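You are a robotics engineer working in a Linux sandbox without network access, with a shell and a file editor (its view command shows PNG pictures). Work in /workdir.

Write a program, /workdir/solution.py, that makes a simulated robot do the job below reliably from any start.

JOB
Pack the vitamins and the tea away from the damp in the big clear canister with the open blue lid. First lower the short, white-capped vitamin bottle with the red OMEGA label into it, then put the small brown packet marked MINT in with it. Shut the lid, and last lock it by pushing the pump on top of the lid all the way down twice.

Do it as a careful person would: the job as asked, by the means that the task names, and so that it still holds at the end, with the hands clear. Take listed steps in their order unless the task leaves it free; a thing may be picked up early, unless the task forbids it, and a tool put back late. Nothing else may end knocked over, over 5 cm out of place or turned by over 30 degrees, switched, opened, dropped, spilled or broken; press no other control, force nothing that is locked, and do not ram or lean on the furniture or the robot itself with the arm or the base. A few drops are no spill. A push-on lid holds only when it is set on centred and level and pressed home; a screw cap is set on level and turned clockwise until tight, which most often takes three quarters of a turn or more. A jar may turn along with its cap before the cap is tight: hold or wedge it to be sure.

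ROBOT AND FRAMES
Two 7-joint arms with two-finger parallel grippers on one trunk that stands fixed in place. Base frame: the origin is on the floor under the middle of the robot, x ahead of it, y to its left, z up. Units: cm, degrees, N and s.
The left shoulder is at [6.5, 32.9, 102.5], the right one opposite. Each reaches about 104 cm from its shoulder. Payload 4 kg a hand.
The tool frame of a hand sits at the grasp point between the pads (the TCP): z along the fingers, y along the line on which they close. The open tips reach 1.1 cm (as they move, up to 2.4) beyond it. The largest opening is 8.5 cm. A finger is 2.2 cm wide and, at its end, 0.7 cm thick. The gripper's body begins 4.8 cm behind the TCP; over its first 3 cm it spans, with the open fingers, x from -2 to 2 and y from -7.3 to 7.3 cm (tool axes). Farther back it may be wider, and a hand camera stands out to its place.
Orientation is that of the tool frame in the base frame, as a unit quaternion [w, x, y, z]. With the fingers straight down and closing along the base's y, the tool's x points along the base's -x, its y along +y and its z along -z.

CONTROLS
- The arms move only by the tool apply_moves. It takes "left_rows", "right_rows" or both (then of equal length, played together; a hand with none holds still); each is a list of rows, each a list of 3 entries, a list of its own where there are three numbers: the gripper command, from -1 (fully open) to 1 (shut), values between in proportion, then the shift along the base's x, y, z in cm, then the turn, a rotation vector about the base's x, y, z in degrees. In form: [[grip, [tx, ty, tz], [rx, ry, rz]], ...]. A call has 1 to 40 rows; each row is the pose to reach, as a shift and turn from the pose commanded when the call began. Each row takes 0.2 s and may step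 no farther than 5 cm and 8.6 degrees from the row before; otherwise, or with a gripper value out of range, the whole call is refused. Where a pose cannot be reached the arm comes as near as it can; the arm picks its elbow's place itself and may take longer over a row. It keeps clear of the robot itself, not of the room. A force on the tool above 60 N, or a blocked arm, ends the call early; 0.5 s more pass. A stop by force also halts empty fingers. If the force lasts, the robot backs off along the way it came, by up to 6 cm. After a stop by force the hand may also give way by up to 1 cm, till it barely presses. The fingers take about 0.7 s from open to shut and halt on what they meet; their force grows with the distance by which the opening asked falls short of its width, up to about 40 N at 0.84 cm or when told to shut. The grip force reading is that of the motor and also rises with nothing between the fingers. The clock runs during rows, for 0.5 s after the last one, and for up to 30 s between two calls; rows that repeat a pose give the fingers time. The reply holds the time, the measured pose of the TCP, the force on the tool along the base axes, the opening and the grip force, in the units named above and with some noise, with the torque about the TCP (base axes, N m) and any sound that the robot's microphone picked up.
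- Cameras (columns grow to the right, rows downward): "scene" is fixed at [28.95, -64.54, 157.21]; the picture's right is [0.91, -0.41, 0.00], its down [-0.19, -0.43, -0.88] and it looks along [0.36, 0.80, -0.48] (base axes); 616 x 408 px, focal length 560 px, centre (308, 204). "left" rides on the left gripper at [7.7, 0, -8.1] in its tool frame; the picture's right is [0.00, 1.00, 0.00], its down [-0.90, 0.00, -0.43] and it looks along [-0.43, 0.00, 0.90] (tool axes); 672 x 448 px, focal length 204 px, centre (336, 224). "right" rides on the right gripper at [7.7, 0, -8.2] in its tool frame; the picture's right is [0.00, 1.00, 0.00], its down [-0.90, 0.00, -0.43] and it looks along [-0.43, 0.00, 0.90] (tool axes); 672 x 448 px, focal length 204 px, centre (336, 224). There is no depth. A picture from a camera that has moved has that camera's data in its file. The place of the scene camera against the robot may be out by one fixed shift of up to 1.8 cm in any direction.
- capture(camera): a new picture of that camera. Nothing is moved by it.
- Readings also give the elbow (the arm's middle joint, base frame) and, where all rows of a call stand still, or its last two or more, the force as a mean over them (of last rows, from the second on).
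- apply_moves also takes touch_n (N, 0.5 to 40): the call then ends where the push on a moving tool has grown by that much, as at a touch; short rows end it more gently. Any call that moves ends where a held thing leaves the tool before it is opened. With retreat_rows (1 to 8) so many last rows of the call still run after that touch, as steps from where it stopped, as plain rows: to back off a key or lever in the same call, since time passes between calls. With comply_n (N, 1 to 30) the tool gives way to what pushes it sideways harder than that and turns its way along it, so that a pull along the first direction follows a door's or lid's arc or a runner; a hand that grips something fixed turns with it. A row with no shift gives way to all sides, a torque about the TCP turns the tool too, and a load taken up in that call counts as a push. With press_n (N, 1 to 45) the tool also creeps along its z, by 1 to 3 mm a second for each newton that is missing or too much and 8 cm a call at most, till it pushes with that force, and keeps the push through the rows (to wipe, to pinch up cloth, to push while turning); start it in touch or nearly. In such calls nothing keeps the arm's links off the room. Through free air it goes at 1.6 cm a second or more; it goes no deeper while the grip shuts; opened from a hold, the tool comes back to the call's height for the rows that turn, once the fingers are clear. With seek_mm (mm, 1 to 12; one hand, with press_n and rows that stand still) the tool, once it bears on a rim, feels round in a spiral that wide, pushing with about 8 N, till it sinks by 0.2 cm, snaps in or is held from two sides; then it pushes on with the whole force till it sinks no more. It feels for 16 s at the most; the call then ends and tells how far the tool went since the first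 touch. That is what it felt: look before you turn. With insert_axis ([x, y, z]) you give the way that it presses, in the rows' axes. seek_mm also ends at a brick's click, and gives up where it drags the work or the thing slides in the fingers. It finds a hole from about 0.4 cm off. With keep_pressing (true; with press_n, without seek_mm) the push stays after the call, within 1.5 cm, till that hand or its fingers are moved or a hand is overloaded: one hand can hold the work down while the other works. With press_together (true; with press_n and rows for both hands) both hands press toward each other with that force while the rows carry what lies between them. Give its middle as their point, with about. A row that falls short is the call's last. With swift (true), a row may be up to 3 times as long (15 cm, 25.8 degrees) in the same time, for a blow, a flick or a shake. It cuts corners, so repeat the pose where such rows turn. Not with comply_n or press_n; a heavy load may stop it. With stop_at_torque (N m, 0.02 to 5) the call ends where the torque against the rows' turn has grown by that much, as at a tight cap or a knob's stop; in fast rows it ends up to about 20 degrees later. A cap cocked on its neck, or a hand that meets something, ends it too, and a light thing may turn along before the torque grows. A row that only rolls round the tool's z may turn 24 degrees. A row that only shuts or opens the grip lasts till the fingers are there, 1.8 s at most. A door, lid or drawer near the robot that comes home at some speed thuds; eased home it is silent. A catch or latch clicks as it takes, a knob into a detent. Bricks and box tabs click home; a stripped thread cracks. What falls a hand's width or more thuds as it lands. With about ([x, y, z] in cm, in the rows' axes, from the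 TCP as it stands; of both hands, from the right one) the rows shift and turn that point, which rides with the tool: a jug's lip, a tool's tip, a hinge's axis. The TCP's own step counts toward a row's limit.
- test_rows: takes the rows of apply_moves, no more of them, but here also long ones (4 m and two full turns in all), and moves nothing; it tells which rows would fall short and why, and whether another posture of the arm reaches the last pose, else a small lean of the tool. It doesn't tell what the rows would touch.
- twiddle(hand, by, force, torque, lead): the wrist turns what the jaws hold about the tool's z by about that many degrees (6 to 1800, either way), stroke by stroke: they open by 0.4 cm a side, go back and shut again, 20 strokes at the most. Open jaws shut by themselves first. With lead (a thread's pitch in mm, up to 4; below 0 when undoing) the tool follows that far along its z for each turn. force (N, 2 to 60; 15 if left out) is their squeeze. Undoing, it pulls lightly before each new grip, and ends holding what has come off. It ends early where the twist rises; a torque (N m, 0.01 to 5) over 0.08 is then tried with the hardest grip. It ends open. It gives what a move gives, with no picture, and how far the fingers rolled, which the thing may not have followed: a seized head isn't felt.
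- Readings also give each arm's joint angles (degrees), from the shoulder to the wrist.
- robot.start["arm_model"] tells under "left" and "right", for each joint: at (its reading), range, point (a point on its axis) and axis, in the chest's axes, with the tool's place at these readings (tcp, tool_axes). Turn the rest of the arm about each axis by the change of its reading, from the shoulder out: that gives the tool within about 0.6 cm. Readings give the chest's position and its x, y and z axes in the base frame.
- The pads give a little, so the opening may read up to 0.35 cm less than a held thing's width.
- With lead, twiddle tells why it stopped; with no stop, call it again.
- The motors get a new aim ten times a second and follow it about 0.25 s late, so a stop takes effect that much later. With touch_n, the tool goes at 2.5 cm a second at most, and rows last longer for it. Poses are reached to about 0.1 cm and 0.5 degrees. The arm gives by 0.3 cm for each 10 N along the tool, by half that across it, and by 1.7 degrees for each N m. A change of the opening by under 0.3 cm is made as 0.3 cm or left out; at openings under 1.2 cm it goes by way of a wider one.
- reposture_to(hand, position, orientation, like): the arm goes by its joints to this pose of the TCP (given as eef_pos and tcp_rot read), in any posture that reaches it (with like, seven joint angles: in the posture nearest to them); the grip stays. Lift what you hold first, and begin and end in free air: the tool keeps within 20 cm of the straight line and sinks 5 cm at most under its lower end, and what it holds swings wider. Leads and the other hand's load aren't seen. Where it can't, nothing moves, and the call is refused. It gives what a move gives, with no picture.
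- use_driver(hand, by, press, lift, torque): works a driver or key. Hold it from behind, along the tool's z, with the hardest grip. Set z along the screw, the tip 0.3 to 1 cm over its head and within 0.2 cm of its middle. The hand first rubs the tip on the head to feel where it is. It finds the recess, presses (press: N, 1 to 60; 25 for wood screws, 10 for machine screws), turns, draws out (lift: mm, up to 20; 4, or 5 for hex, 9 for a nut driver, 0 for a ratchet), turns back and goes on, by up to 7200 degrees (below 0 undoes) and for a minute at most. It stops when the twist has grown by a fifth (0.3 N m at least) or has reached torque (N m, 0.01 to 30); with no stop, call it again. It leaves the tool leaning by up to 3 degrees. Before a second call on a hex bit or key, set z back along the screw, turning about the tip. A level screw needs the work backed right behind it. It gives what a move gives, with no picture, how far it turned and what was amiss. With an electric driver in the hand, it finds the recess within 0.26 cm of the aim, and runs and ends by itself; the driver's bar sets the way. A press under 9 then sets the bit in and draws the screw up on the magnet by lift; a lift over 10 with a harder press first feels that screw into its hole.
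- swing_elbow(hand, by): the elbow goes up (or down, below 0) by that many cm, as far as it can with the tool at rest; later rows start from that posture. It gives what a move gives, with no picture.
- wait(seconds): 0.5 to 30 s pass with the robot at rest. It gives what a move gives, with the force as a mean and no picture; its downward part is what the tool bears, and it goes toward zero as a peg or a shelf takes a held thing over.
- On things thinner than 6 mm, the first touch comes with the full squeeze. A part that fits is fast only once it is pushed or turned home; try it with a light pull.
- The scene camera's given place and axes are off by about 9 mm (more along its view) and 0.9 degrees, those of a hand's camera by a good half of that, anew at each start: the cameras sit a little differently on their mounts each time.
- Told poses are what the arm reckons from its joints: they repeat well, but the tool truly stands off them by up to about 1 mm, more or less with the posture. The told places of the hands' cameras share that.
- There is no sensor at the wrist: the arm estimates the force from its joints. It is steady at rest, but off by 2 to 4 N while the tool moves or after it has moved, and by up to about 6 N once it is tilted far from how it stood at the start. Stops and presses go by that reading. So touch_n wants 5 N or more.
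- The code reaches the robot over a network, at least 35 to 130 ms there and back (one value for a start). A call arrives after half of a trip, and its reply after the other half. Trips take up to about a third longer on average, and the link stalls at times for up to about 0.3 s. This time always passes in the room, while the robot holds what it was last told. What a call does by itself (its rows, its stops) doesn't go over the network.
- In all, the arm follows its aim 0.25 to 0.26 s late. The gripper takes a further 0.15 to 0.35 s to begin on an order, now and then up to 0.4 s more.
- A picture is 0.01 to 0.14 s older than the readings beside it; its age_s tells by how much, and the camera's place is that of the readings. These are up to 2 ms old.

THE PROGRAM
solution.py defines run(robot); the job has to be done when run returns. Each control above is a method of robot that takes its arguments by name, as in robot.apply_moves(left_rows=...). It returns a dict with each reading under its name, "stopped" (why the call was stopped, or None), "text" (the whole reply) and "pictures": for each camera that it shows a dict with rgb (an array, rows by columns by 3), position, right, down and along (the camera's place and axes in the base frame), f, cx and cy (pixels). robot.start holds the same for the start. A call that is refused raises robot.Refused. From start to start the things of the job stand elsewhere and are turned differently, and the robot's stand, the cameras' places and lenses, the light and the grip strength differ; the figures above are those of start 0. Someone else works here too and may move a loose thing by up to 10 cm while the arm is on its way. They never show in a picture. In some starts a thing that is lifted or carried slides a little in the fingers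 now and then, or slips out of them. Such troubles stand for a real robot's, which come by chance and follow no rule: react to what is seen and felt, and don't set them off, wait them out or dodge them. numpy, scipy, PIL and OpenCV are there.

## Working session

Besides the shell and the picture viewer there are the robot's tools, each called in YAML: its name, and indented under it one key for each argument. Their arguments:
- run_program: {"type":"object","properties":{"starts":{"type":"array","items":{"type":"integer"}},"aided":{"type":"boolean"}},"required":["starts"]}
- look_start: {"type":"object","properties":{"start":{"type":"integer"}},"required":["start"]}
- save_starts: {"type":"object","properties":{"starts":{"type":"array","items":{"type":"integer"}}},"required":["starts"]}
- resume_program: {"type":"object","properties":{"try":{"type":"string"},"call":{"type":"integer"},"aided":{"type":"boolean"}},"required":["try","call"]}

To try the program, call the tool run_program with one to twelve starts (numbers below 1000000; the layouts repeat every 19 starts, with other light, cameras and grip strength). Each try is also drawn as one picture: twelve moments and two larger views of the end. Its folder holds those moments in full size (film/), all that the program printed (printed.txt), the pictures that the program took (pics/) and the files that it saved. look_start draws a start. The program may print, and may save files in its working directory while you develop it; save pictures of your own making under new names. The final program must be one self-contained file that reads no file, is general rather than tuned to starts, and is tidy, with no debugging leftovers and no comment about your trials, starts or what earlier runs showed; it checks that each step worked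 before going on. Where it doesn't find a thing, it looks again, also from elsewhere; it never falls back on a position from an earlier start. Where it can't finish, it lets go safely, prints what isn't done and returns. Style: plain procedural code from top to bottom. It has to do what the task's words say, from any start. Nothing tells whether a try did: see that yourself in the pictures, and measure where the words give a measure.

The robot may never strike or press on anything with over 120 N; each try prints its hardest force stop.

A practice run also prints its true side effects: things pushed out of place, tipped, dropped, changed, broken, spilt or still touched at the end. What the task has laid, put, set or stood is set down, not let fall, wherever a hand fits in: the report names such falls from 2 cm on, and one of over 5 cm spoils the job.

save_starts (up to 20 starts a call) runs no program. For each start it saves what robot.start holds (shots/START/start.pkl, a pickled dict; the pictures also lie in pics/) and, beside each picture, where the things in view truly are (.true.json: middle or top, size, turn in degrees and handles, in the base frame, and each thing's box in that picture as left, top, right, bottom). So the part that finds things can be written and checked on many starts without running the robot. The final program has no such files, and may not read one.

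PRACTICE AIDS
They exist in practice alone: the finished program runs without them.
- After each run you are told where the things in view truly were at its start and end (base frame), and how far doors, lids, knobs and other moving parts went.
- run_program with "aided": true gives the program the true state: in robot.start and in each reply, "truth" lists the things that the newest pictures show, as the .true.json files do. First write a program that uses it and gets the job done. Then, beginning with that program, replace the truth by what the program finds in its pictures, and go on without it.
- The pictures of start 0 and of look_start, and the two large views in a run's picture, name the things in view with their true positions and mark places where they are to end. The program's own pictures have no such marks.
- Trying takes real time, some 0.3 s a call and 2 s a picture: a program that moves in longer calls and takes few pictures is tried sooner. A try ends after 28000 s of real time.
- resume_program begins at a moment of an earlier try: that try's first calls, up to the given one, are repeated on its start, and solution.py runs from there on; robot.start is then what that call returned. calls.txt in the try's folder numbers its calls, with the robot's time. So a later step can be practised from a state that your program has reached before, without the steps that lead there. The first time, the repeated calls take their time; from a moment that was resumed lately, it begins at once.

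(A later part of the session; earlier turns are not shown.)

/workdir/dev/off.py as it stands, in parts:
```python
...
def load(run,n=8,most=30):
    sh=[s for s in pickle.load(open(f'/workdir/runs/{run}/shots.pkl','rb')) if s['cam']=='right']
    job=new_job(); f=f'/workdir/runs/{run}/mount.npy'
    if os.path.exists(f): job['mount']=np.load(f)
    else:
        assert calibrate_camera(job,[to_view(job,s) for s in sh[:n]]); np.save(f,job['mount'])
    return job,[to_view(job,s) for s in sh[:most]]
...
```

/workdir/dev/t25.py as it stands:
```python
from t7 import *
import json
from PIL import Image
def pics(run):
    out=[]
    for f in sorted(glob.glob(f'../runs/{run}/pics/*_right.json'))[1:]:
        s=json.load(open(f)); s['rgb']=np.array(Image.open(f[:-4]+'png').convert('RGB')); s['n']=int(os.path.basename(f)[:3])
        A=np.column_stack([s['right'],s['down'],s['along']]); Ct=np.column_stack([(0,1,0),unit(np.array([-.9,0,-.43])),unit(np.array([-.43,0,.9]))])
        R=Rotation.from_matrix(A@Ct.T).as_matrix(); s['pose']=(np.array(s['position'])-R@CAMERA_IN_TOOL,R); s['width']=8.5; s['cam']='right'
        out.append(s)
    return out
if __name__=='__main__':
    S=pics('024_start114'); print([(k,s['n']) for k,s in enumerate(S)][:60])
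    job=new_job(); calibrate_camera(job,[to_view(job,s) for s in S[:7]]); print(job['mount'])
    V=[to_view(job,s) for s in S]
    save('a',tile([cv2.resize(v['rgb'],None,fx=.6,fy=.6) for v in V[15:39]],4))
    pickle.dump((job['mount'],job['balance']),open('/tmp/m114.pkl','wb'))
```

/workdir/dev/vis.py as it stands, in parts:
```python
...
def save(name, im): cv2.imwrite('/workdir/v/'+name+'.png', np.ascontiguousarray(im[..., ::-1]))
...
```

```bash
cd /workdir; sed -n 960,1384p solution.py
```

```text
def moving_points(job, width):
    """Points on the hand, with its load if it has one or else with the fingers at this width."""
    grip = job['grip']
    return np.vstack([hand_points(grip['width']), load_points(grip)]) if grip else hand_points(width)


def go_by_joints(job, goal):
    """Reach a pose by plain joint moves, elbow up. Tell whether the arm took that way."""
    position, (x, y, z, w) = goal[0].tolist(), Rotation.from_matrix(goal[1]).as_quat().tolist()
    try:
        job['reading'] = job['robot'].reposture_to(hand='right', position=position, orientation=[w, x, y, z],
                                                   like=elbow_up_joints([goal])[0].tolist())
    except job['robot'].Refused:
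        return False
    return not job['reading']['stopped']


def travel(job, goal):
    """Go to a pose by a planned way, slowly if the hand holds something. Tell how it ended."""
    grip = job['grip']
    points = moving_points(job, max(opening_now(job), job['width']))
    joints = np.linspace(job['reading']['right_joint angles'], elbow_up_joints([goal])[0], 25)
    if joints[:, 1].min() < 12:
        # With the upper arm near upright, a straight move can wind the shoulder up against its stop.
        arc = poses_at(joints)
        sag = min(arc[0][0][2], arc[-1][0][2]) - min(pose[0][2] for pose in arc)
        if sag < 2 and (not job['canister'] or clearance(job, arc, points).min() > 2.5) and go_by_joints(job, goal):
            return play(job, [goal] * 2)
    if not grip:
        raise_elbow(job)
    way = plan_route(job, tool_pose(job), goal, points, grip and grip['name']) if job['canister'] else [goal]
    if way is None:
        return 'short'
    return move(job, way, *((1.5, 6.0) if grip else (3.0, 7.0)), settle=2)


def park_arms(job):
    """Draw the left hand back out of the way and give the right arm an elbow-up posture."""
    robot = job['robot']
    here = np.array(job['reading']['left_eef_pos'], float)
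    way = along_line([here, (27, here[1], 116), (20, 52, 116)], 3.5)
    job['reading'] = robot.apply_moves(left_rows=[[-1, (p - here).tolist(), [0, 0, 0]] for p in way])
    rest = np.array([30.0, -30.0, 118.0])
    move(job, [(rest, tool_pose(job)[1])])
    if not go_by_joints(job, (rest, tool_frame(0, 0))):
        raise RuntimeError('the right arm could not take its working posture')


# ---------------------------------------------------------------- looking about

def look_from(job, base, places):
    """Views from camera places about a point, each drawn in toward the shoulder as far as need be."""
    views = []
    for eye, yaw, tilt in places:
        frame = tool_frame(yaw, tilt)
        inward = heading(bearing(SHOULDER - base - eye))
        poses = [(base + eye - frame @ CAMERA_IN_TOOL + pull * inward + rise * UP, frame)
                 for pull, rise in ((0, 0), (2, 0), (0, 3), (4, 0), (6, 0), (4, 4), (9, 0), (12, 0))]
        fits = reachable(poses)
        if job['canister']:
            fits &= clearance(job, poses, moving_points(job, WIDE_OPEN)) > 2
        if fits.any() and travel(job, poses[fits.argmax()]) == 'done':
            if not job['grip'] and job['width'] < WIDE_OPEN:
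                set_fingers(job, WIDE_OPEN)
            views.append(take_picture(job))
    return views


def note_canister(job, pose, opening):
    """Take a new pose for the canister; what is packed goes along with it."""
    for name in job['packed']:
        if job[name]:
            job[name] = (placed(pose, local(job['canister'], job[name][0])),
                         pose[1] @ job['canister'][1].T @ job[name][1])
    job['canister'], job['opening'] = pose, opening


def locate_canister(job, openings):
    """Find the canister from afar, then measure it from all round. Give the views taken."""
    for place in 2 * OVERVIEWS:
        views = look_from(job, np.zeros(3), [place])
        rough = views and find_canister(views[0], openings)
        if not rough:
            continue
        note_canister(job, *rough)
        views += look_from(job, job['canister'][0], ROUND_CANISTER)
        if not job['mount'].any() and not calibrate_camera(job, views):
            continue
        pose, opening, support = fit_canister(views, *rough, (3, 3, 3, 10, 3),
                                              [('blue', 2.5), ('blue', 1), ('colour', 0.4), ('colour', 0.2)])
        if typical(support) > 0.7 and typical(support[-2:]) > 0.6:
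            note_canister(job, pose, opening)
            return views
    raise RuntimeError('the canister with the blue lid was not found')


def find_packed(job, views):
    """Look again where the packed things stand in the canister."""
    for name in job['packed']:
        pose = find_thing(job, views, name)
        if pose and within_walls(job['canister'], pose[0]):
            job[name] = pose


def survey(job):
    """Find the canister, the things that are still to be packed and all that stands near them."""
    names = [name for name in SIZES if name not in job['packed']]
    views = locate_canister(job, [LID_OPEN])
    find_packed(job, views)
    for name in names:
        job[name] = find_thing(job, views, name)
    for name in names:
        spot = job[name][0] if job[name] else job['canister'][0] + 14 * heading(90 + 120 * job['misses'])
        views += look_from(job, np.r_[spot[:2], job['canister'][0][2]], OVER_THING)
    if calibrate_camera(job, views):
        pose, opening, _ = fit_canister(views, job['canister'], job['opening'], (1, 1, 1, 5, 3),
                                        [('colour', 0.4), ('colour', 0.2)])
        note_canister(job, pose, opening)
    for name in names:
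        job[name] = find_thing(job, views, name)
    job['misses'] += not all(job[name] for name in names)
    map_clutter(job, views)
    return views


def still_there(job, name, view):
    """Fine-tune a resting thing's pose from a close view. Tell whether it is about where it was."""
    pose, support = fit_thing([view], name, job[name], 0.6)
    if typical(support) < 0.6 or np.linalg.norm(pose[0] - job[name][0]) > 1.0:
        return False
    job[name] = pose
    return True


def canister_still_there(job, view, within):
    """Whether the part of the lid that a view shows, if any, lies where it should."""
    pose, _, support = fit_canister([view], job['canister'], job['opening'], (0.5, 0.5, 0.1, 1, 0.3),
                                    [('blue', 0.8), ('colour', 0.3)])
    return np.isnan(support[0]) or (support[0] > 0.6 and np.linalg.norm(pose[0] - job['canister'][0]) < within)


def check_load(job, view):
    """Allow for the held thing having slid down or swung between the pads. A hanging bottle stays upright."""
    grip, tool = job['grip'], tool_pose(job)
    down = -tool[1][2] * (1, 0, 1)

    def held_at(change):
        swing = turn('y', change[2])
        slide = change[0] * np.cross((0, 1, 0), down) + change[1] * down
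        return swing @ grip['held'][0] + slide, swing @ grip['held'][1]

    def solids_at(change):
        middle, axes = held_at(change)
        return shape_of(grip['name'], (placed(tool, middle), tool[1] @ axes))

    spread = np.array([0.15, 1.0, 0.1] if grip['placing'] is standing_up else [0.4, 0.8, 4.0])
    change, support = fit_outline([view], solids_at, spread, [('colour', 0.8), ('colour', 0.4), ('colour', 0.2)])
    if typical(support) > 0.7 and (abs(change) > (0.4, 0.5, 9)).any():
        grip['held'] = held_at(change)


def area_inside(job, view, name):
    """The red-brown area, in square cm, that a view shows through the canister's mouth."""
    mouth = np.zeros_like(view['free'])
    shapes = [(placed(job['canister'], ring(INNER_RADIUS, RIM)), 1)]
    if name == 'packet':
        shapes.append((placed(job['bottle'], 1.1 * bottle_points()), 0))
    for points, value in shapes:
        cv2.fillConvexPoly(mouth, cv2.convexHull(project(view, points).astype(np.int32)), value)
    room = np.zeros_like(mouth)
    low = np.vstack([ring(INNER_RADIUS, z) for z in (FLOOR, 5.5)])
    cv2.fillConvexPoly(room, cv2.convexHull(project(view, placed(job['canister'], low)).astype(np.int32)), 1)
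    return (view['red'] * mouth * room * view['free']).sum() / pixels_per_cm(view, job['canister'][0] + 3 * UP) ** 2


# ---------------------------------------------------------------- the job

def slide_packet(job):
    """Draw the packet out of a corner in which no grip fits, with the shut fingertips on its top."""
    way = next(filter(None, (fingertips_on_packet(job, pull) for pull in slides_out(job))), None)
    if way and set_fingers(job, 0.0) == 'done' and travel(job, way[0]) == 'done':
        _, start, end, away = way
        move(job, [shifted(start, UP), shifted(start, -0.6 * UP)], step=0.3, touch_n=8)
        if tool_pose(job)[0][2] < start[0][2] + 0.6:
            move(job, [shifted(tool_pose(job), end[0] - start[0])], step=0.3, press_n=9, insert_axis=[0, 0, -1])
        move(job, [shifted(tool_pose(job), away[0] - end[0])], step=1.0)


def pick_up(job, name):
    """Take hold of a thing and lift it just off the counter. Tell whether it is in the hand."""
    for leeway in (0.0, 0.3, 0.6, 0.9):  # the map of other things errs on the large side
        job['leeway'] = leeway
        grip = choose_grip(job, name)
        if grip:
            break
    else:
        if name == 'packet':
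            job['leeway'] = 0.3
            slide_packet(job)
        return False
    job['width'] = WIDE_OPEN
    planned_for = job[name]
    if travel(job, grip['before']) != 'done' or not still_there(job, name, take_picture(job)):
        return False
    spin = np.eye(3) if grip['placing'] is standing_up else job[name][1] @ planned_for[1].T
    pose = (job[name][0] + spin @ (grip['pose'][0] - planned_for[0]), spin @ grip['pose'][1])
    before = shifted(pose, grip['before'][0] - grip['pose'][0])
    job['width'] = grip['spread']
    if move(job, [before], settle=4) == 'done' and move(job, [pose], step=0.5, touch_n=8) == 'done':
        set_fingers(job, grip['width'] - 1.4)
        if abs(opening_now(job) - grip['width'] + 0.2) < 0.7:
            job['grip'] = {**grip, 'pose': pose, 'before': before, 'width': opening_now(job) + 0.15}
            job[name] = None
            if move(job, [shifted(tool_pose(job), 1.5 * UP)], step=0.5) != 'lost':
                return True
        set_fingers(job, grip['spread'])
    move(job, [before], step=1.0)
    return False


def let_go(job, width):
    """Open the fingers a little and note where that leaves the thing."""
    grip, tool = job['grip'], tool_pose(job)
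    job['grip'] = None
    job[grip['name']] = placed(tool, grip['held'][0]), tool[1] @ grip['held'][1]
    set_fingers(job, width)


def lower_in(job, tolerance):
    """Carry the held thing over the canister, lower it and let go. Tell whether it was set down."""
    grip = job['grip']
    down = grip['placing'](job, grip)
    if down is None or travel(job, down['way'][0]) != 'done':
        return False
    view = take_picture(job)
    check_load(job, view)
    down = grip['placing'](job, grip)
    if down is None or not canister_still_there(job, view, tolerance):
        return False
    way = down['way']
    if move(job, way[:1], step=1.0) != 'done':
        return False
    feel = 0.8 if grip['name'] == 'bottle' else 0.0
    ended = move(job, way[1:-1] + [shifted(way[-1], -feel * UP)], step=0.5, touch_n=7)
    arrived = ended != 'lost' and tool_pose(job)[0][2] < way[-1][0][2] + 2.0
    for _ in range(3 * arrived):
        let_go(job, grip['width'] + 0.5)
        if opening_now(job) > grip['width'] + 0.25:
            break
        # The knuckles have met the wall: take the thing again and open higher up.
        set_fingers(job, grip['width'] - 1.4)
        move(job, [shifted(tool_pose(job), 1.0 * UP)], step=0.5)
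    height = tool_pose(job)[0][2]
    move(job, [pose for pose in way[:0:-1] if pose[0][2] > height + 0.5] + way[:1], step=1.0)
    return arrived


def put_back(job):
    """Set the held thing down where it was picked up. Tell whether the hand is empty."""
    grip = job['grip']
    if travel(job, shifted(grip['pose'], 2.5 * UP)) == 'done':
        if move(job, [shifted(grip['pose'], -0.3 * UP)], step=0.5, touch_n=7) != 'lost':
            let_go(job, grip['spread'])
        move(job, [grip['before']], step=1.0)
    return not job['grip']


def in_its_place(job, name):
    """Whether a thing is inside and, if it is the standing bottle, leaves room for the packet."""
    off_middle = np.linalg.norm((job[name][0] - job['canister'][0])[:2])
    return off_middle < INNER_RADIUS and (name == 'packet' or off_middle > 3.1 or not stands_upright(job[name]))


def carry_in(job, name):
    """Try once to bring a thing into the canister. Tell whether a view then shows it there."""
    if not pick_up(job, name):
        return False
    set_down = lower_in(job, tolerance=0.45)
    if job['grip']:
        find_packed(job, locate_canister(job, [LID_OPEN]))
        set_down = job['grip'] and lower_in(job, tolerance=1.0)
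    if set_down:
        view = take_picture(job)
        seen = still_there(job, name, view) or (name == 'packet' and area_inside(job, view, name) > 4.5)
        return seen and in_its_place(job, name)
    if job['grip'] and not put_back(job):
        raise RuntimeError(f'there is no way to set the {name} down')
    if tool_pose(job)[0][2] < job['canister'][0][2] + BOTTLE_HEIGHT + 5:
        travel(job, shifted(tool_pose(job), 5 * UP))
    return False


def pack(job, name):
    """Bring a thing into the canister, looking anew whenever a try fails."""
    for _ in range(7):
        if job[name] and carry_in(job, name):
            return
        let_go_inside = job[name] and within_walls(job['canister'], job[name][0])
        views = survey(job)
        if not job[name] and max(area_inside(job, view, name) for view in views) > (1.5 if let_go_inside else 6):
            # It shows through the mouth but rests in no usual way: take it to lie across the floor.
            job[name] = job['canister'][0] + 3 * UP, turn('y', 90)
        if job[name] and in_its_place(job, name):
            return
    if not (job[name] and within_walls(job['canister'], job[name][0])):
        raise RuntimeError(f'the {name} could not be brought into the canister')


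def cage_pose(job, opening, back=0.0):
    """The tool from the right with a finger on each side of the lid's tab, camera toward the hinge."""
    lid = lid_pose(job['canister'], opening)
    fingers = job['canister'][1] @ heading(70)
    inward = unit(lid[1][:, 0] - fingers * (lid[1][:, 0] @ fingers))
    spot = placed(lid, np.array([0.65 - TAB_END, 0, -0.2])) - fingers * (1.6 + back)
    return spot, np.column_stack([inward, np.cross(fingers, inward), fingers])


def swing_lid(job):
    """Lead the lid down by its tab, gently at the end. Tell whether a side view then shows it shut."""
    job['width'] = 3.0
    ready = cage_pose(job, job['opening'], 8)
    if travel(job, ready) != 'done' or not canister_still_there(job, take_picture(job), 0.9):
        return False
    if move(job, [cage_pose(job, job['opening'])], step=0.5, touch_n=8) != 'done':
        move(job, [ready], step=1.0)
        return False
    angles = np.r_[np.arange(job['opening'], 15, -3), np.arange(15, 7, -1), np.arange(7, 1.5, -0.2), 1, 0, -1, -1]
    play(job, [cage_pose(job, angle) for angle in angles])
    here = tool_pose(job)
    move(job, [shifted(here, -8 * here[1][:, 2])], step=1.0)
    _, job['opening'], support = fit_canister([take_picture(job)], job['canister'], 0.0, (1, 1, 0.02, 3, 3),
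                                              [('blue', 0.8), ('colour', 0.4), ('colour', 0.2)])
    if typical(support) < 0.6:
        job['opening'] = LID_OPEN
    return job['opening'] < 2


def shut_lid(job):
    """Swing the lid down, looking anew whenever a try fails."""
    for _ in range(4):
        if swing_lid(job):
            return
        locate_canister(job, [LID_OPEN, 0.0])
        if job['opening'] < 3:
            return
    raise RuntimeError('the lid could not be shut')


def over_pump(job):
    """Bring the shut fingertips over the pump. Give the pose in which they touch its knob, or None."""
    job['width'] = 0.0
    for yaw, tilt in ((35, 18), (20, 25), (35, 32), (10, 40)):
        frame = tool_frame(yaw, tilt)
        knob = job['canister'][0] + PUMP_TOP * UP - frame @ (-1.0, 0, fingertip(0)), frame
        if reachable([shifted(knob, rise * UP) for rise in (3, -4)]).all():
            there = travel(job, shifted(knob, 2.5 * UP)) == 'done'
            return knob if there and canister_still_there(job, take_picture(job), 0.7) else None
    return None


def press_pump(job, knob):
    """Push the knob down until it gives no more and let it rise. Tell whether it reached its stop."""
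    resting = job['reading']['right_ft_force'][2]
    move(job, [shifted(knob, -(PUMP_STROKE + 1.0) * UP)], step=0.4, settle=2)
    for _ in range(3):
        before = tool_pose(job)
        play(job, [shifted(before, -0.5 * UP)] * 2)
        height = tool_pose(job)[0][2]
        firm = before[0][2] - height < 0.15 and job['reading']['right_ft_force'][2] - resting > 17
        if firm:
            break
    move(job, [shifted(knob, 3 * UP)], step=1.0)
    move(job, [shifted(knob, 2 * UP)], step=1.0, settle=3)
    return firm and abs(knob[0][2] - height - PUMP_STROKE) < 0.8


def pump(job):
    """Push the pump until it has reached its stop twice."""
    strokes = 0
    for _ in range(4):
        knob = over_pump(job)
        while knob and strokes < 2 and press_pump(job, knob):
            strokes += 1
        if strokes == 2:
            return
        locate_canister(job, [0.0])
    raise RuntimeError(f'the pump went all the way down only {strokes} of 2 times')


def withdraw(job):
    """Set down whatever is still held and take the hand away."""
    if job['grip'] and not put_back(job):
        if move(job, [shifted(tool_pose(job), -40 * UP)], step=0.5, touch_n=7) == 'touch':
            let_go(job, job['grip']['spread'])
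    eye, yaw, tilt = OVERVIEWS[0]
    travel(job, (eye - tool_frame(yaw, tilt) @ CAMERA_IN_TOOL, tool_frame(yaw, tilt)))


def run(robot):
    """Do the job. What is known of the robot and the things is kept in the dict job."""
    job = {'robot': robot, 'reading': robot.start, 'width': WIDE_OPEN, 'grip': None,
           'balance': None, 'mount': np.zeros(6), 'clutter': None, 'leeway': 0.0, 'misses': 0,
           'canister': None, 'opening': LID_OPEN, 'bottle': None, 'packet': None, 'packed': []}
    steps = ['put the bottle in', 'put the packet in', 'shut the lid', 'push the pump down twice']
    done = 0
    try:
        park_arms(job)
        survey(job)
        if not (job['bottle'] and job['packet']):
            survey(job)
        for name in ('bottle', 'packet'):
            pack(job, name)
            job['packed'].append(name)
            done += 1
        shut_lid(job)
        done += 1
        pump(job)
        print('Done: both things are packed, the lid is shut and the pump went down twice.')
    except (RuntimeError, robot.Refused) as trouble:
        print(f"Stopped because {trouble}. Not done: {', '.join(steps[done:])}.")
    try:
        withdraw(job)
    except robot.Refused as trouble:
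        print(f'The hand could not be taken away: {trouble}')
```

```bash
cd /workdir; ls runs/030_start129/pics | head -80; cat dev/t28.py
```

```text
000_left.json
000_left.png
000_right.json
000_right.png
000_scene.json
000_scene.png
007_right.json
007_right.png
011_right.json
011_right.png
014_right.json
014_right.png
017_right.json
017_right.png
020_right.json
020_right.png
023_right.json
023_right.png
026_right.json
026_right.png
029_right.json
029_right.png
031_right.json
031_right.png
033_right.json
033_right.png
037_right.json
037_right.png
040_right.json
040_right.png
044_right.json
044_right.png
047_right.json
047_right.png
055_right.json
055_right.png
061_right.json
061_right.png
064_right.json
064_right.png
068_right.json
068_right.png
070_right.json
070_right.png
073_right.json
073_right.png
075_right.json
075_right.png
079_right.json
079_right.png
082_right.json
082_right.png
088_right.json
088_right.png
091_right.json
091_right.png
098_right.json
098_right.png
104_right.json
104_right.png
107_right.json
107_right.png
113_right.json
113_right.png
116_right.json
116_right.png
from t25 import *
for run in sys.argv[1:]:
    S=pics(run); job=new_job(); calibrate_camera(job,[to_view(job,s) for s in S[:7]]); V=[to_view(job,s) for s in S]
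    T=true_poses(run); job['canister']=T['canister']; job['opening']=100
    starts=[k for k,s in enumerate(S) if np.linalg.norm(np.array(s['position'])-(32,-9,131))<1]
    for a in starts:
        job['bottle']=job['packet']=None
        for n in ('bottle','packet'): job[n]=find_thing(job,V[a:a+10],n)
        print(run,a,[(n,job[n] and job[n][0], job[n] and job[n][1][2,2].round(1), T[n][0]) for n in ('bottle','packet')])
```

```bash
cd /workdir/runs/030_start129; python3 - <<'E'
from PIL import Image
import json
ims=[Image.open(f'pics/{k}_right.png').convert('RGB') for k in ('044','047','079','082')]
w,h=ims[0].size
o=Image.new('RGB',(2*w,2*h))
for i,m in enumerate(ims): o.paste(m,((i%2)*w,(i//2)*h))
o.save('/workdir/chk129.png')
import glob
for f in sorted(glob.glob('pics/*_right.json')):
    d=json.load(open(f)); print(f, [round(x,1) for x in d['position']], d.get('t'))
E
```

```text
pics/000_right.json [29.6, -33.5, 121.0] None
pics/007_right.json [32.0, -9.0, 130.9] None
pics/011_right.json [36.9, -13.8, 126.9] None
pics/014_right.json [44.9, -15.6, 123.9] None
pics/017_right.json [50.9, -10.7, 124.0] None
pics/020_right.json [48.9, 0.3, 125.8] None
pics/023_right.json [38.9, 0.3, 126.9] None
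pics/026_right.json [44.8, 9.3, 128.0] None
pics/029_right.json [59.5, 16.4, 125.8] None
pics/031_right.json [67.3, 14.2, 125.8] None
pics/033_right.json [68.5, 6.4, 129.8] None
pics/037_right.json [39.2, 10.4, 125.9] None
pics/040_right.json [47.4, 8.4, 125.7] None
pics/044_right.json [48.3, 0.4, 126.8] None
pics/047_right.json [66.2, 12.9, 117.0] None
pics/055_right.json [54.3, -2.7, 124.7] None
pics/061_right.json [31.9, -8.9, 130.9] None
pics/064_right.json [36.2, -14.0, 127.0] None
pics/068_right.json [44.2, -16.0, 123.9] None
pics/070_right.json [50.3, -10.9, 126.8] None
pics/073_right.json [48.2, 0.1, 126.0] None
pics/075_right.json [38.2, 0.1, 126.9] None
pics/079_right.json [44.2, 9.1, 127.9] None
pics/082_right.json [54.2, -2.6, 125.3] None
pics/088_right.json [54.2, -2.6, 125.3] None
pics/091_right.json [48.4, 6.2, 109.9] None
pics/098_right.json [54.4, -16.4, 116.6] None
pics/104_right.json [54.4, -16.3, 116.6] None
pics/107_right.json [58.4, -24.1, 112.7] None
pics/113_right.json [46.2, -27.3, 102.6] None
pics/116_right.json [58.5, -5.1, 125.9] None
```

View /workdir/chk129.png

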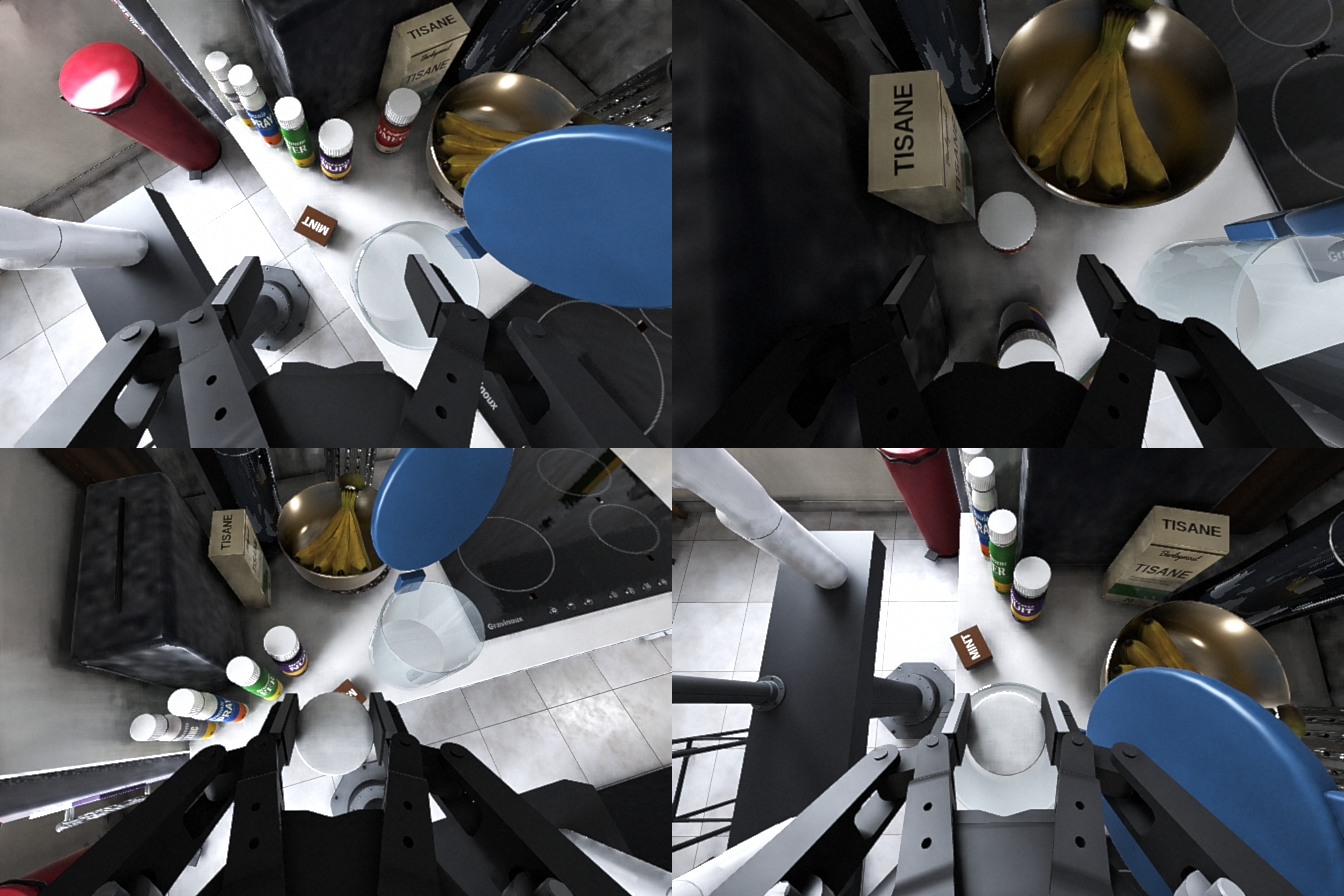

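```bash
cd /workdir; for d in runs/030_*; do echo $d $(wc -l < $d/calls.txt) $(tail -1 $d/calls.txt) "|" $(cat $d/printed.txt); done
cat > solution.py <<'E'
def run(robot):
    print(robot.start['text'])
    print(robot.start['stopped'])
E
cd runs/030_start129; python3 - <<'E'
from PIL import Image
ims=[Image.open(f'pics/{k}_right.png').convert('RGB') for k in ('055','082')]
ims+= [Image.open(f'film/{k}.png').convert('RGB').resize((672,448)) for k in ('05_85s','07_120s')]
w,h=ims[0].size
o=Image.new('RGB',(2*w,2*h))
for i,m in enumerate(ims): o.paste(m,((i%2)*w,(i//2)*h))
o.save('/workdir/chk129b.png')
E
```

```text
runs/030_start123 74 74 172.2 s apply_moves | Done: both things are packed, the lid is shut and the pump went down twice.
runs/030_start124 79 79 182.1 s apply_moves | Done: both things are packed, the lid is shut and the pump went down twice.
runs/030_start125 79 79 175.3 s apply_moves | Done: both things are packed, the lid is shut and the pump went down twice.
runs/030_start126 81 81 186.3 s apply_moves | Done: both things are packed, the lid is shut and the pump went down twice.
runs/030_start127 77 77 168.1 s apply_moves | Done: both things are packed, the lid is shut and the pump went down twice.
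runs/030_start128 79 79 182.2 s apply_moves | Done: both things are packed, the lid is shut and the pump went down twice.
runs/030_start129 101 101 216.3 s apply_moves | Done: both things are packed, the lid is shut and the pump went down twice.
runs/030_start130 79 79 183.6 s apply_moves | Done: both things are packed, the lid is shut and the pump went down twice.
runs/030_start131 79 79 186.2 s apply_moves | Done: both things are packed, the lid is shut and the pump went down twice.
runs/030_start133 79 79 176.4 s apply_moves | Done: both things are packed, the lid is shut and the pump went down twice.
```

resume_program:
  try: "030_start129"
  call: 45

```text
start 129: the program ran to its end; ended at 89 s after 0 calls; force stops 0; side effects: my vitamin bottle is still touched; picture: runs/031_start129/film.png
truly, at the start (base frame, cm): vitamin bottle middle [68.8, 12.2, 96.2], turned -40.0 degrees; vacuum canister top [54.5, -8.0, 91.5], turned -90.0 degrees; mint packet middle [48.5, 6.4, 92.2], turned 117.0 degrees; vacuum canister lid middle [64.5, -8.0, 111.5], turned to 100.0 degrees (shut 0.0, open 100.0); vacuum canister pump middle [71.6, -8.0, 110.0], slid to -0.0 (shut 0.0, open 2.5); fridge magnet middle [44.1, 50.5, 105.0], turned -90.0 degrees; vitamin bottle middle [50.2, 30.5, 97.5], turned -40.0 degrees; throat spray bottle middle [51.5, 25.0, 98.2], turned -40.0 degrees; fridge magnet middle [44.1, 56.1, 115.4], turned -90.0 degrees; vitamin bottle middle [54.0, 18.5, 97.7], turned -40.0 degrees; fridge magnet middle [44.1, 58.6, 105.0], turned -90.0 degrees; hob power key middle [55.1, -39.8, 91.6], slid to -0.0 (shut 0.0, open 0.2); fridge magnet middle [44.1, 48.8, 89.0], turned -90.0 degrees; hob minus key middle [55.1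, -43.8, 91.6], slid to -0.0 (shut 0.0, open 0.2); hob plus key middle [55.1, -47.8, 91.6], slid to -0.0 (shut 0.0, open 0.2); fridge magnet middle [44.1, 60.4, 97.0], turned -90.0 degrees
truly, at the end (base frame, cm): vitamin bottle middle [54.4, -3.7, 106.8], turned 64.0 degrees; vacuum canister top [54.5, -8.0, 91.5], turned -90.0 degrees; mint packet middle [48.5, 6.4, 92.2], turned 117.0 degrees; vacuum canister lid middle [64.5, -8.0, 111.5], turned to 100.0 degrees (shut 0.0, open 100.0); vacuum canister pump middle [71.6, -8.0, 110.0], slid to -0.0 (shut 0.0, open 2.5); vacuum canister middle [55.3, -8.0, 96.9], turned -90.0 degrees; vitamin bottle middle [57.8, 13.5, 96.5], turned -40.0 degrees; fridge magnet middle [44.1, 56.1, 115.4], turned -90.0 degrees; fridge magnet middle [44.1, 50.5, 105.0], turned -90.0 degrees; vitamin bottle middle [54.0, 18.5, 97.7], turned -40.0 degrees; fridge magnet middle [44.1, 58.6, 105.0], turned -90.0 degrees; bunch of bananas middle [78.5, -1.1, 96.6], turned -27.0 degrees; steel bowl middle [78.2, -0.9, 96.1], turned -91.0 degrees; fridge magnet middle [44.1, 65.4, 105.0], turned -90.0 degrees; fridge magnet middle [44.1, 60.4, 97.0], turned -90.0 degrees; throat spray bottle middle [51.5, 25.0, 98.2], turned -40.0 degrees
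truly, parts that move: vacuum canister lid turns from 0 (shut) to 100 (open) degrees: 100 at the start, 100 to 100 on the way, 100 at the end; vacuum canister pump slides from 0 (shut) to 25 (open) mm: -0 at the start, -0 to -0 on the way, -0 at the end; hob power key slides from 0 (shut) to 2 (open) mm: -0 at the start, -0 to -0 on the way, -0 at the end; hob minus key slides from 0 (shut) to 2 (open) mm: -0 at the start, -0 to -0 on the way, -0 at the end; hob plus key slides from 0 (shut) to 2 (open) mm: -0 at the start, -0 to -0 on the way, -0 at the end; fridge door turns from 0 (shut) to 112 (open) degrees: 0 at the start, 0 to 0 on the way, 0 at the end; hob one zone key slides from 0 (shut) to 2 (open) mm: -0 at the start, -0 to -0 on the way, -0 at the end
t: 88.6
left_eef_pos: [20.08, 51.96, 115.93]
left_tcp_rot: [0.001, 0.001, 1.0, 0.0]
left_ft_force: [-0.8, 0.1, -1.2]
left_ft_torque: [0.05, -0.04, 0.02]
left_width: 8.5
left_finger_force: 0.0
left_joint angles: [-83.0, -11.1, -21.6, 94.4, -4.2, 95.8, -118.6]
left_elbow: [4.38, 24.81, 143.7]
right_eef_pos: [54.41, -4.29, 111.62]
right_tcp_rot: [-0.211, 0.673, 0.676, 0.212]
right_ft_force: [0.3, -2.1, -1.7]
right_ft_torque: [0.21, -0.14, -0.02]
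right_width: 4.55
right_finger_force: 33.8
right_joint angles: [2.9, 27.2, -16.9, 69.5, -26.4, 74.9, 77.9]
right_elbow: [25.0, -32.59, 140.01]
right joints allow a turn about the tool's z of: [270.0, -150.0]
chest position: [-0.0, 0.0, 102.48]
chest axes: [[1.0, 0.0, 0.0], [0.0, 1.0, 0.0], [0.0, 0.0, 1.0]]
stopped in row 8 (right hand): the force on the tool changed by as much as was asked; the commanded pose now lies on the row's line, as far along as the tool got
stopped in row 8 (right hand): the force on the tool changed by as much as was asked; the commanded pose now lies on the row's line, as far along as the tool got
```

```bash
cd /workdir; cp final_v2.py solution.py; cmp solution.py runs/030_start129/solution.py && echo restored
```

```text
restored
```

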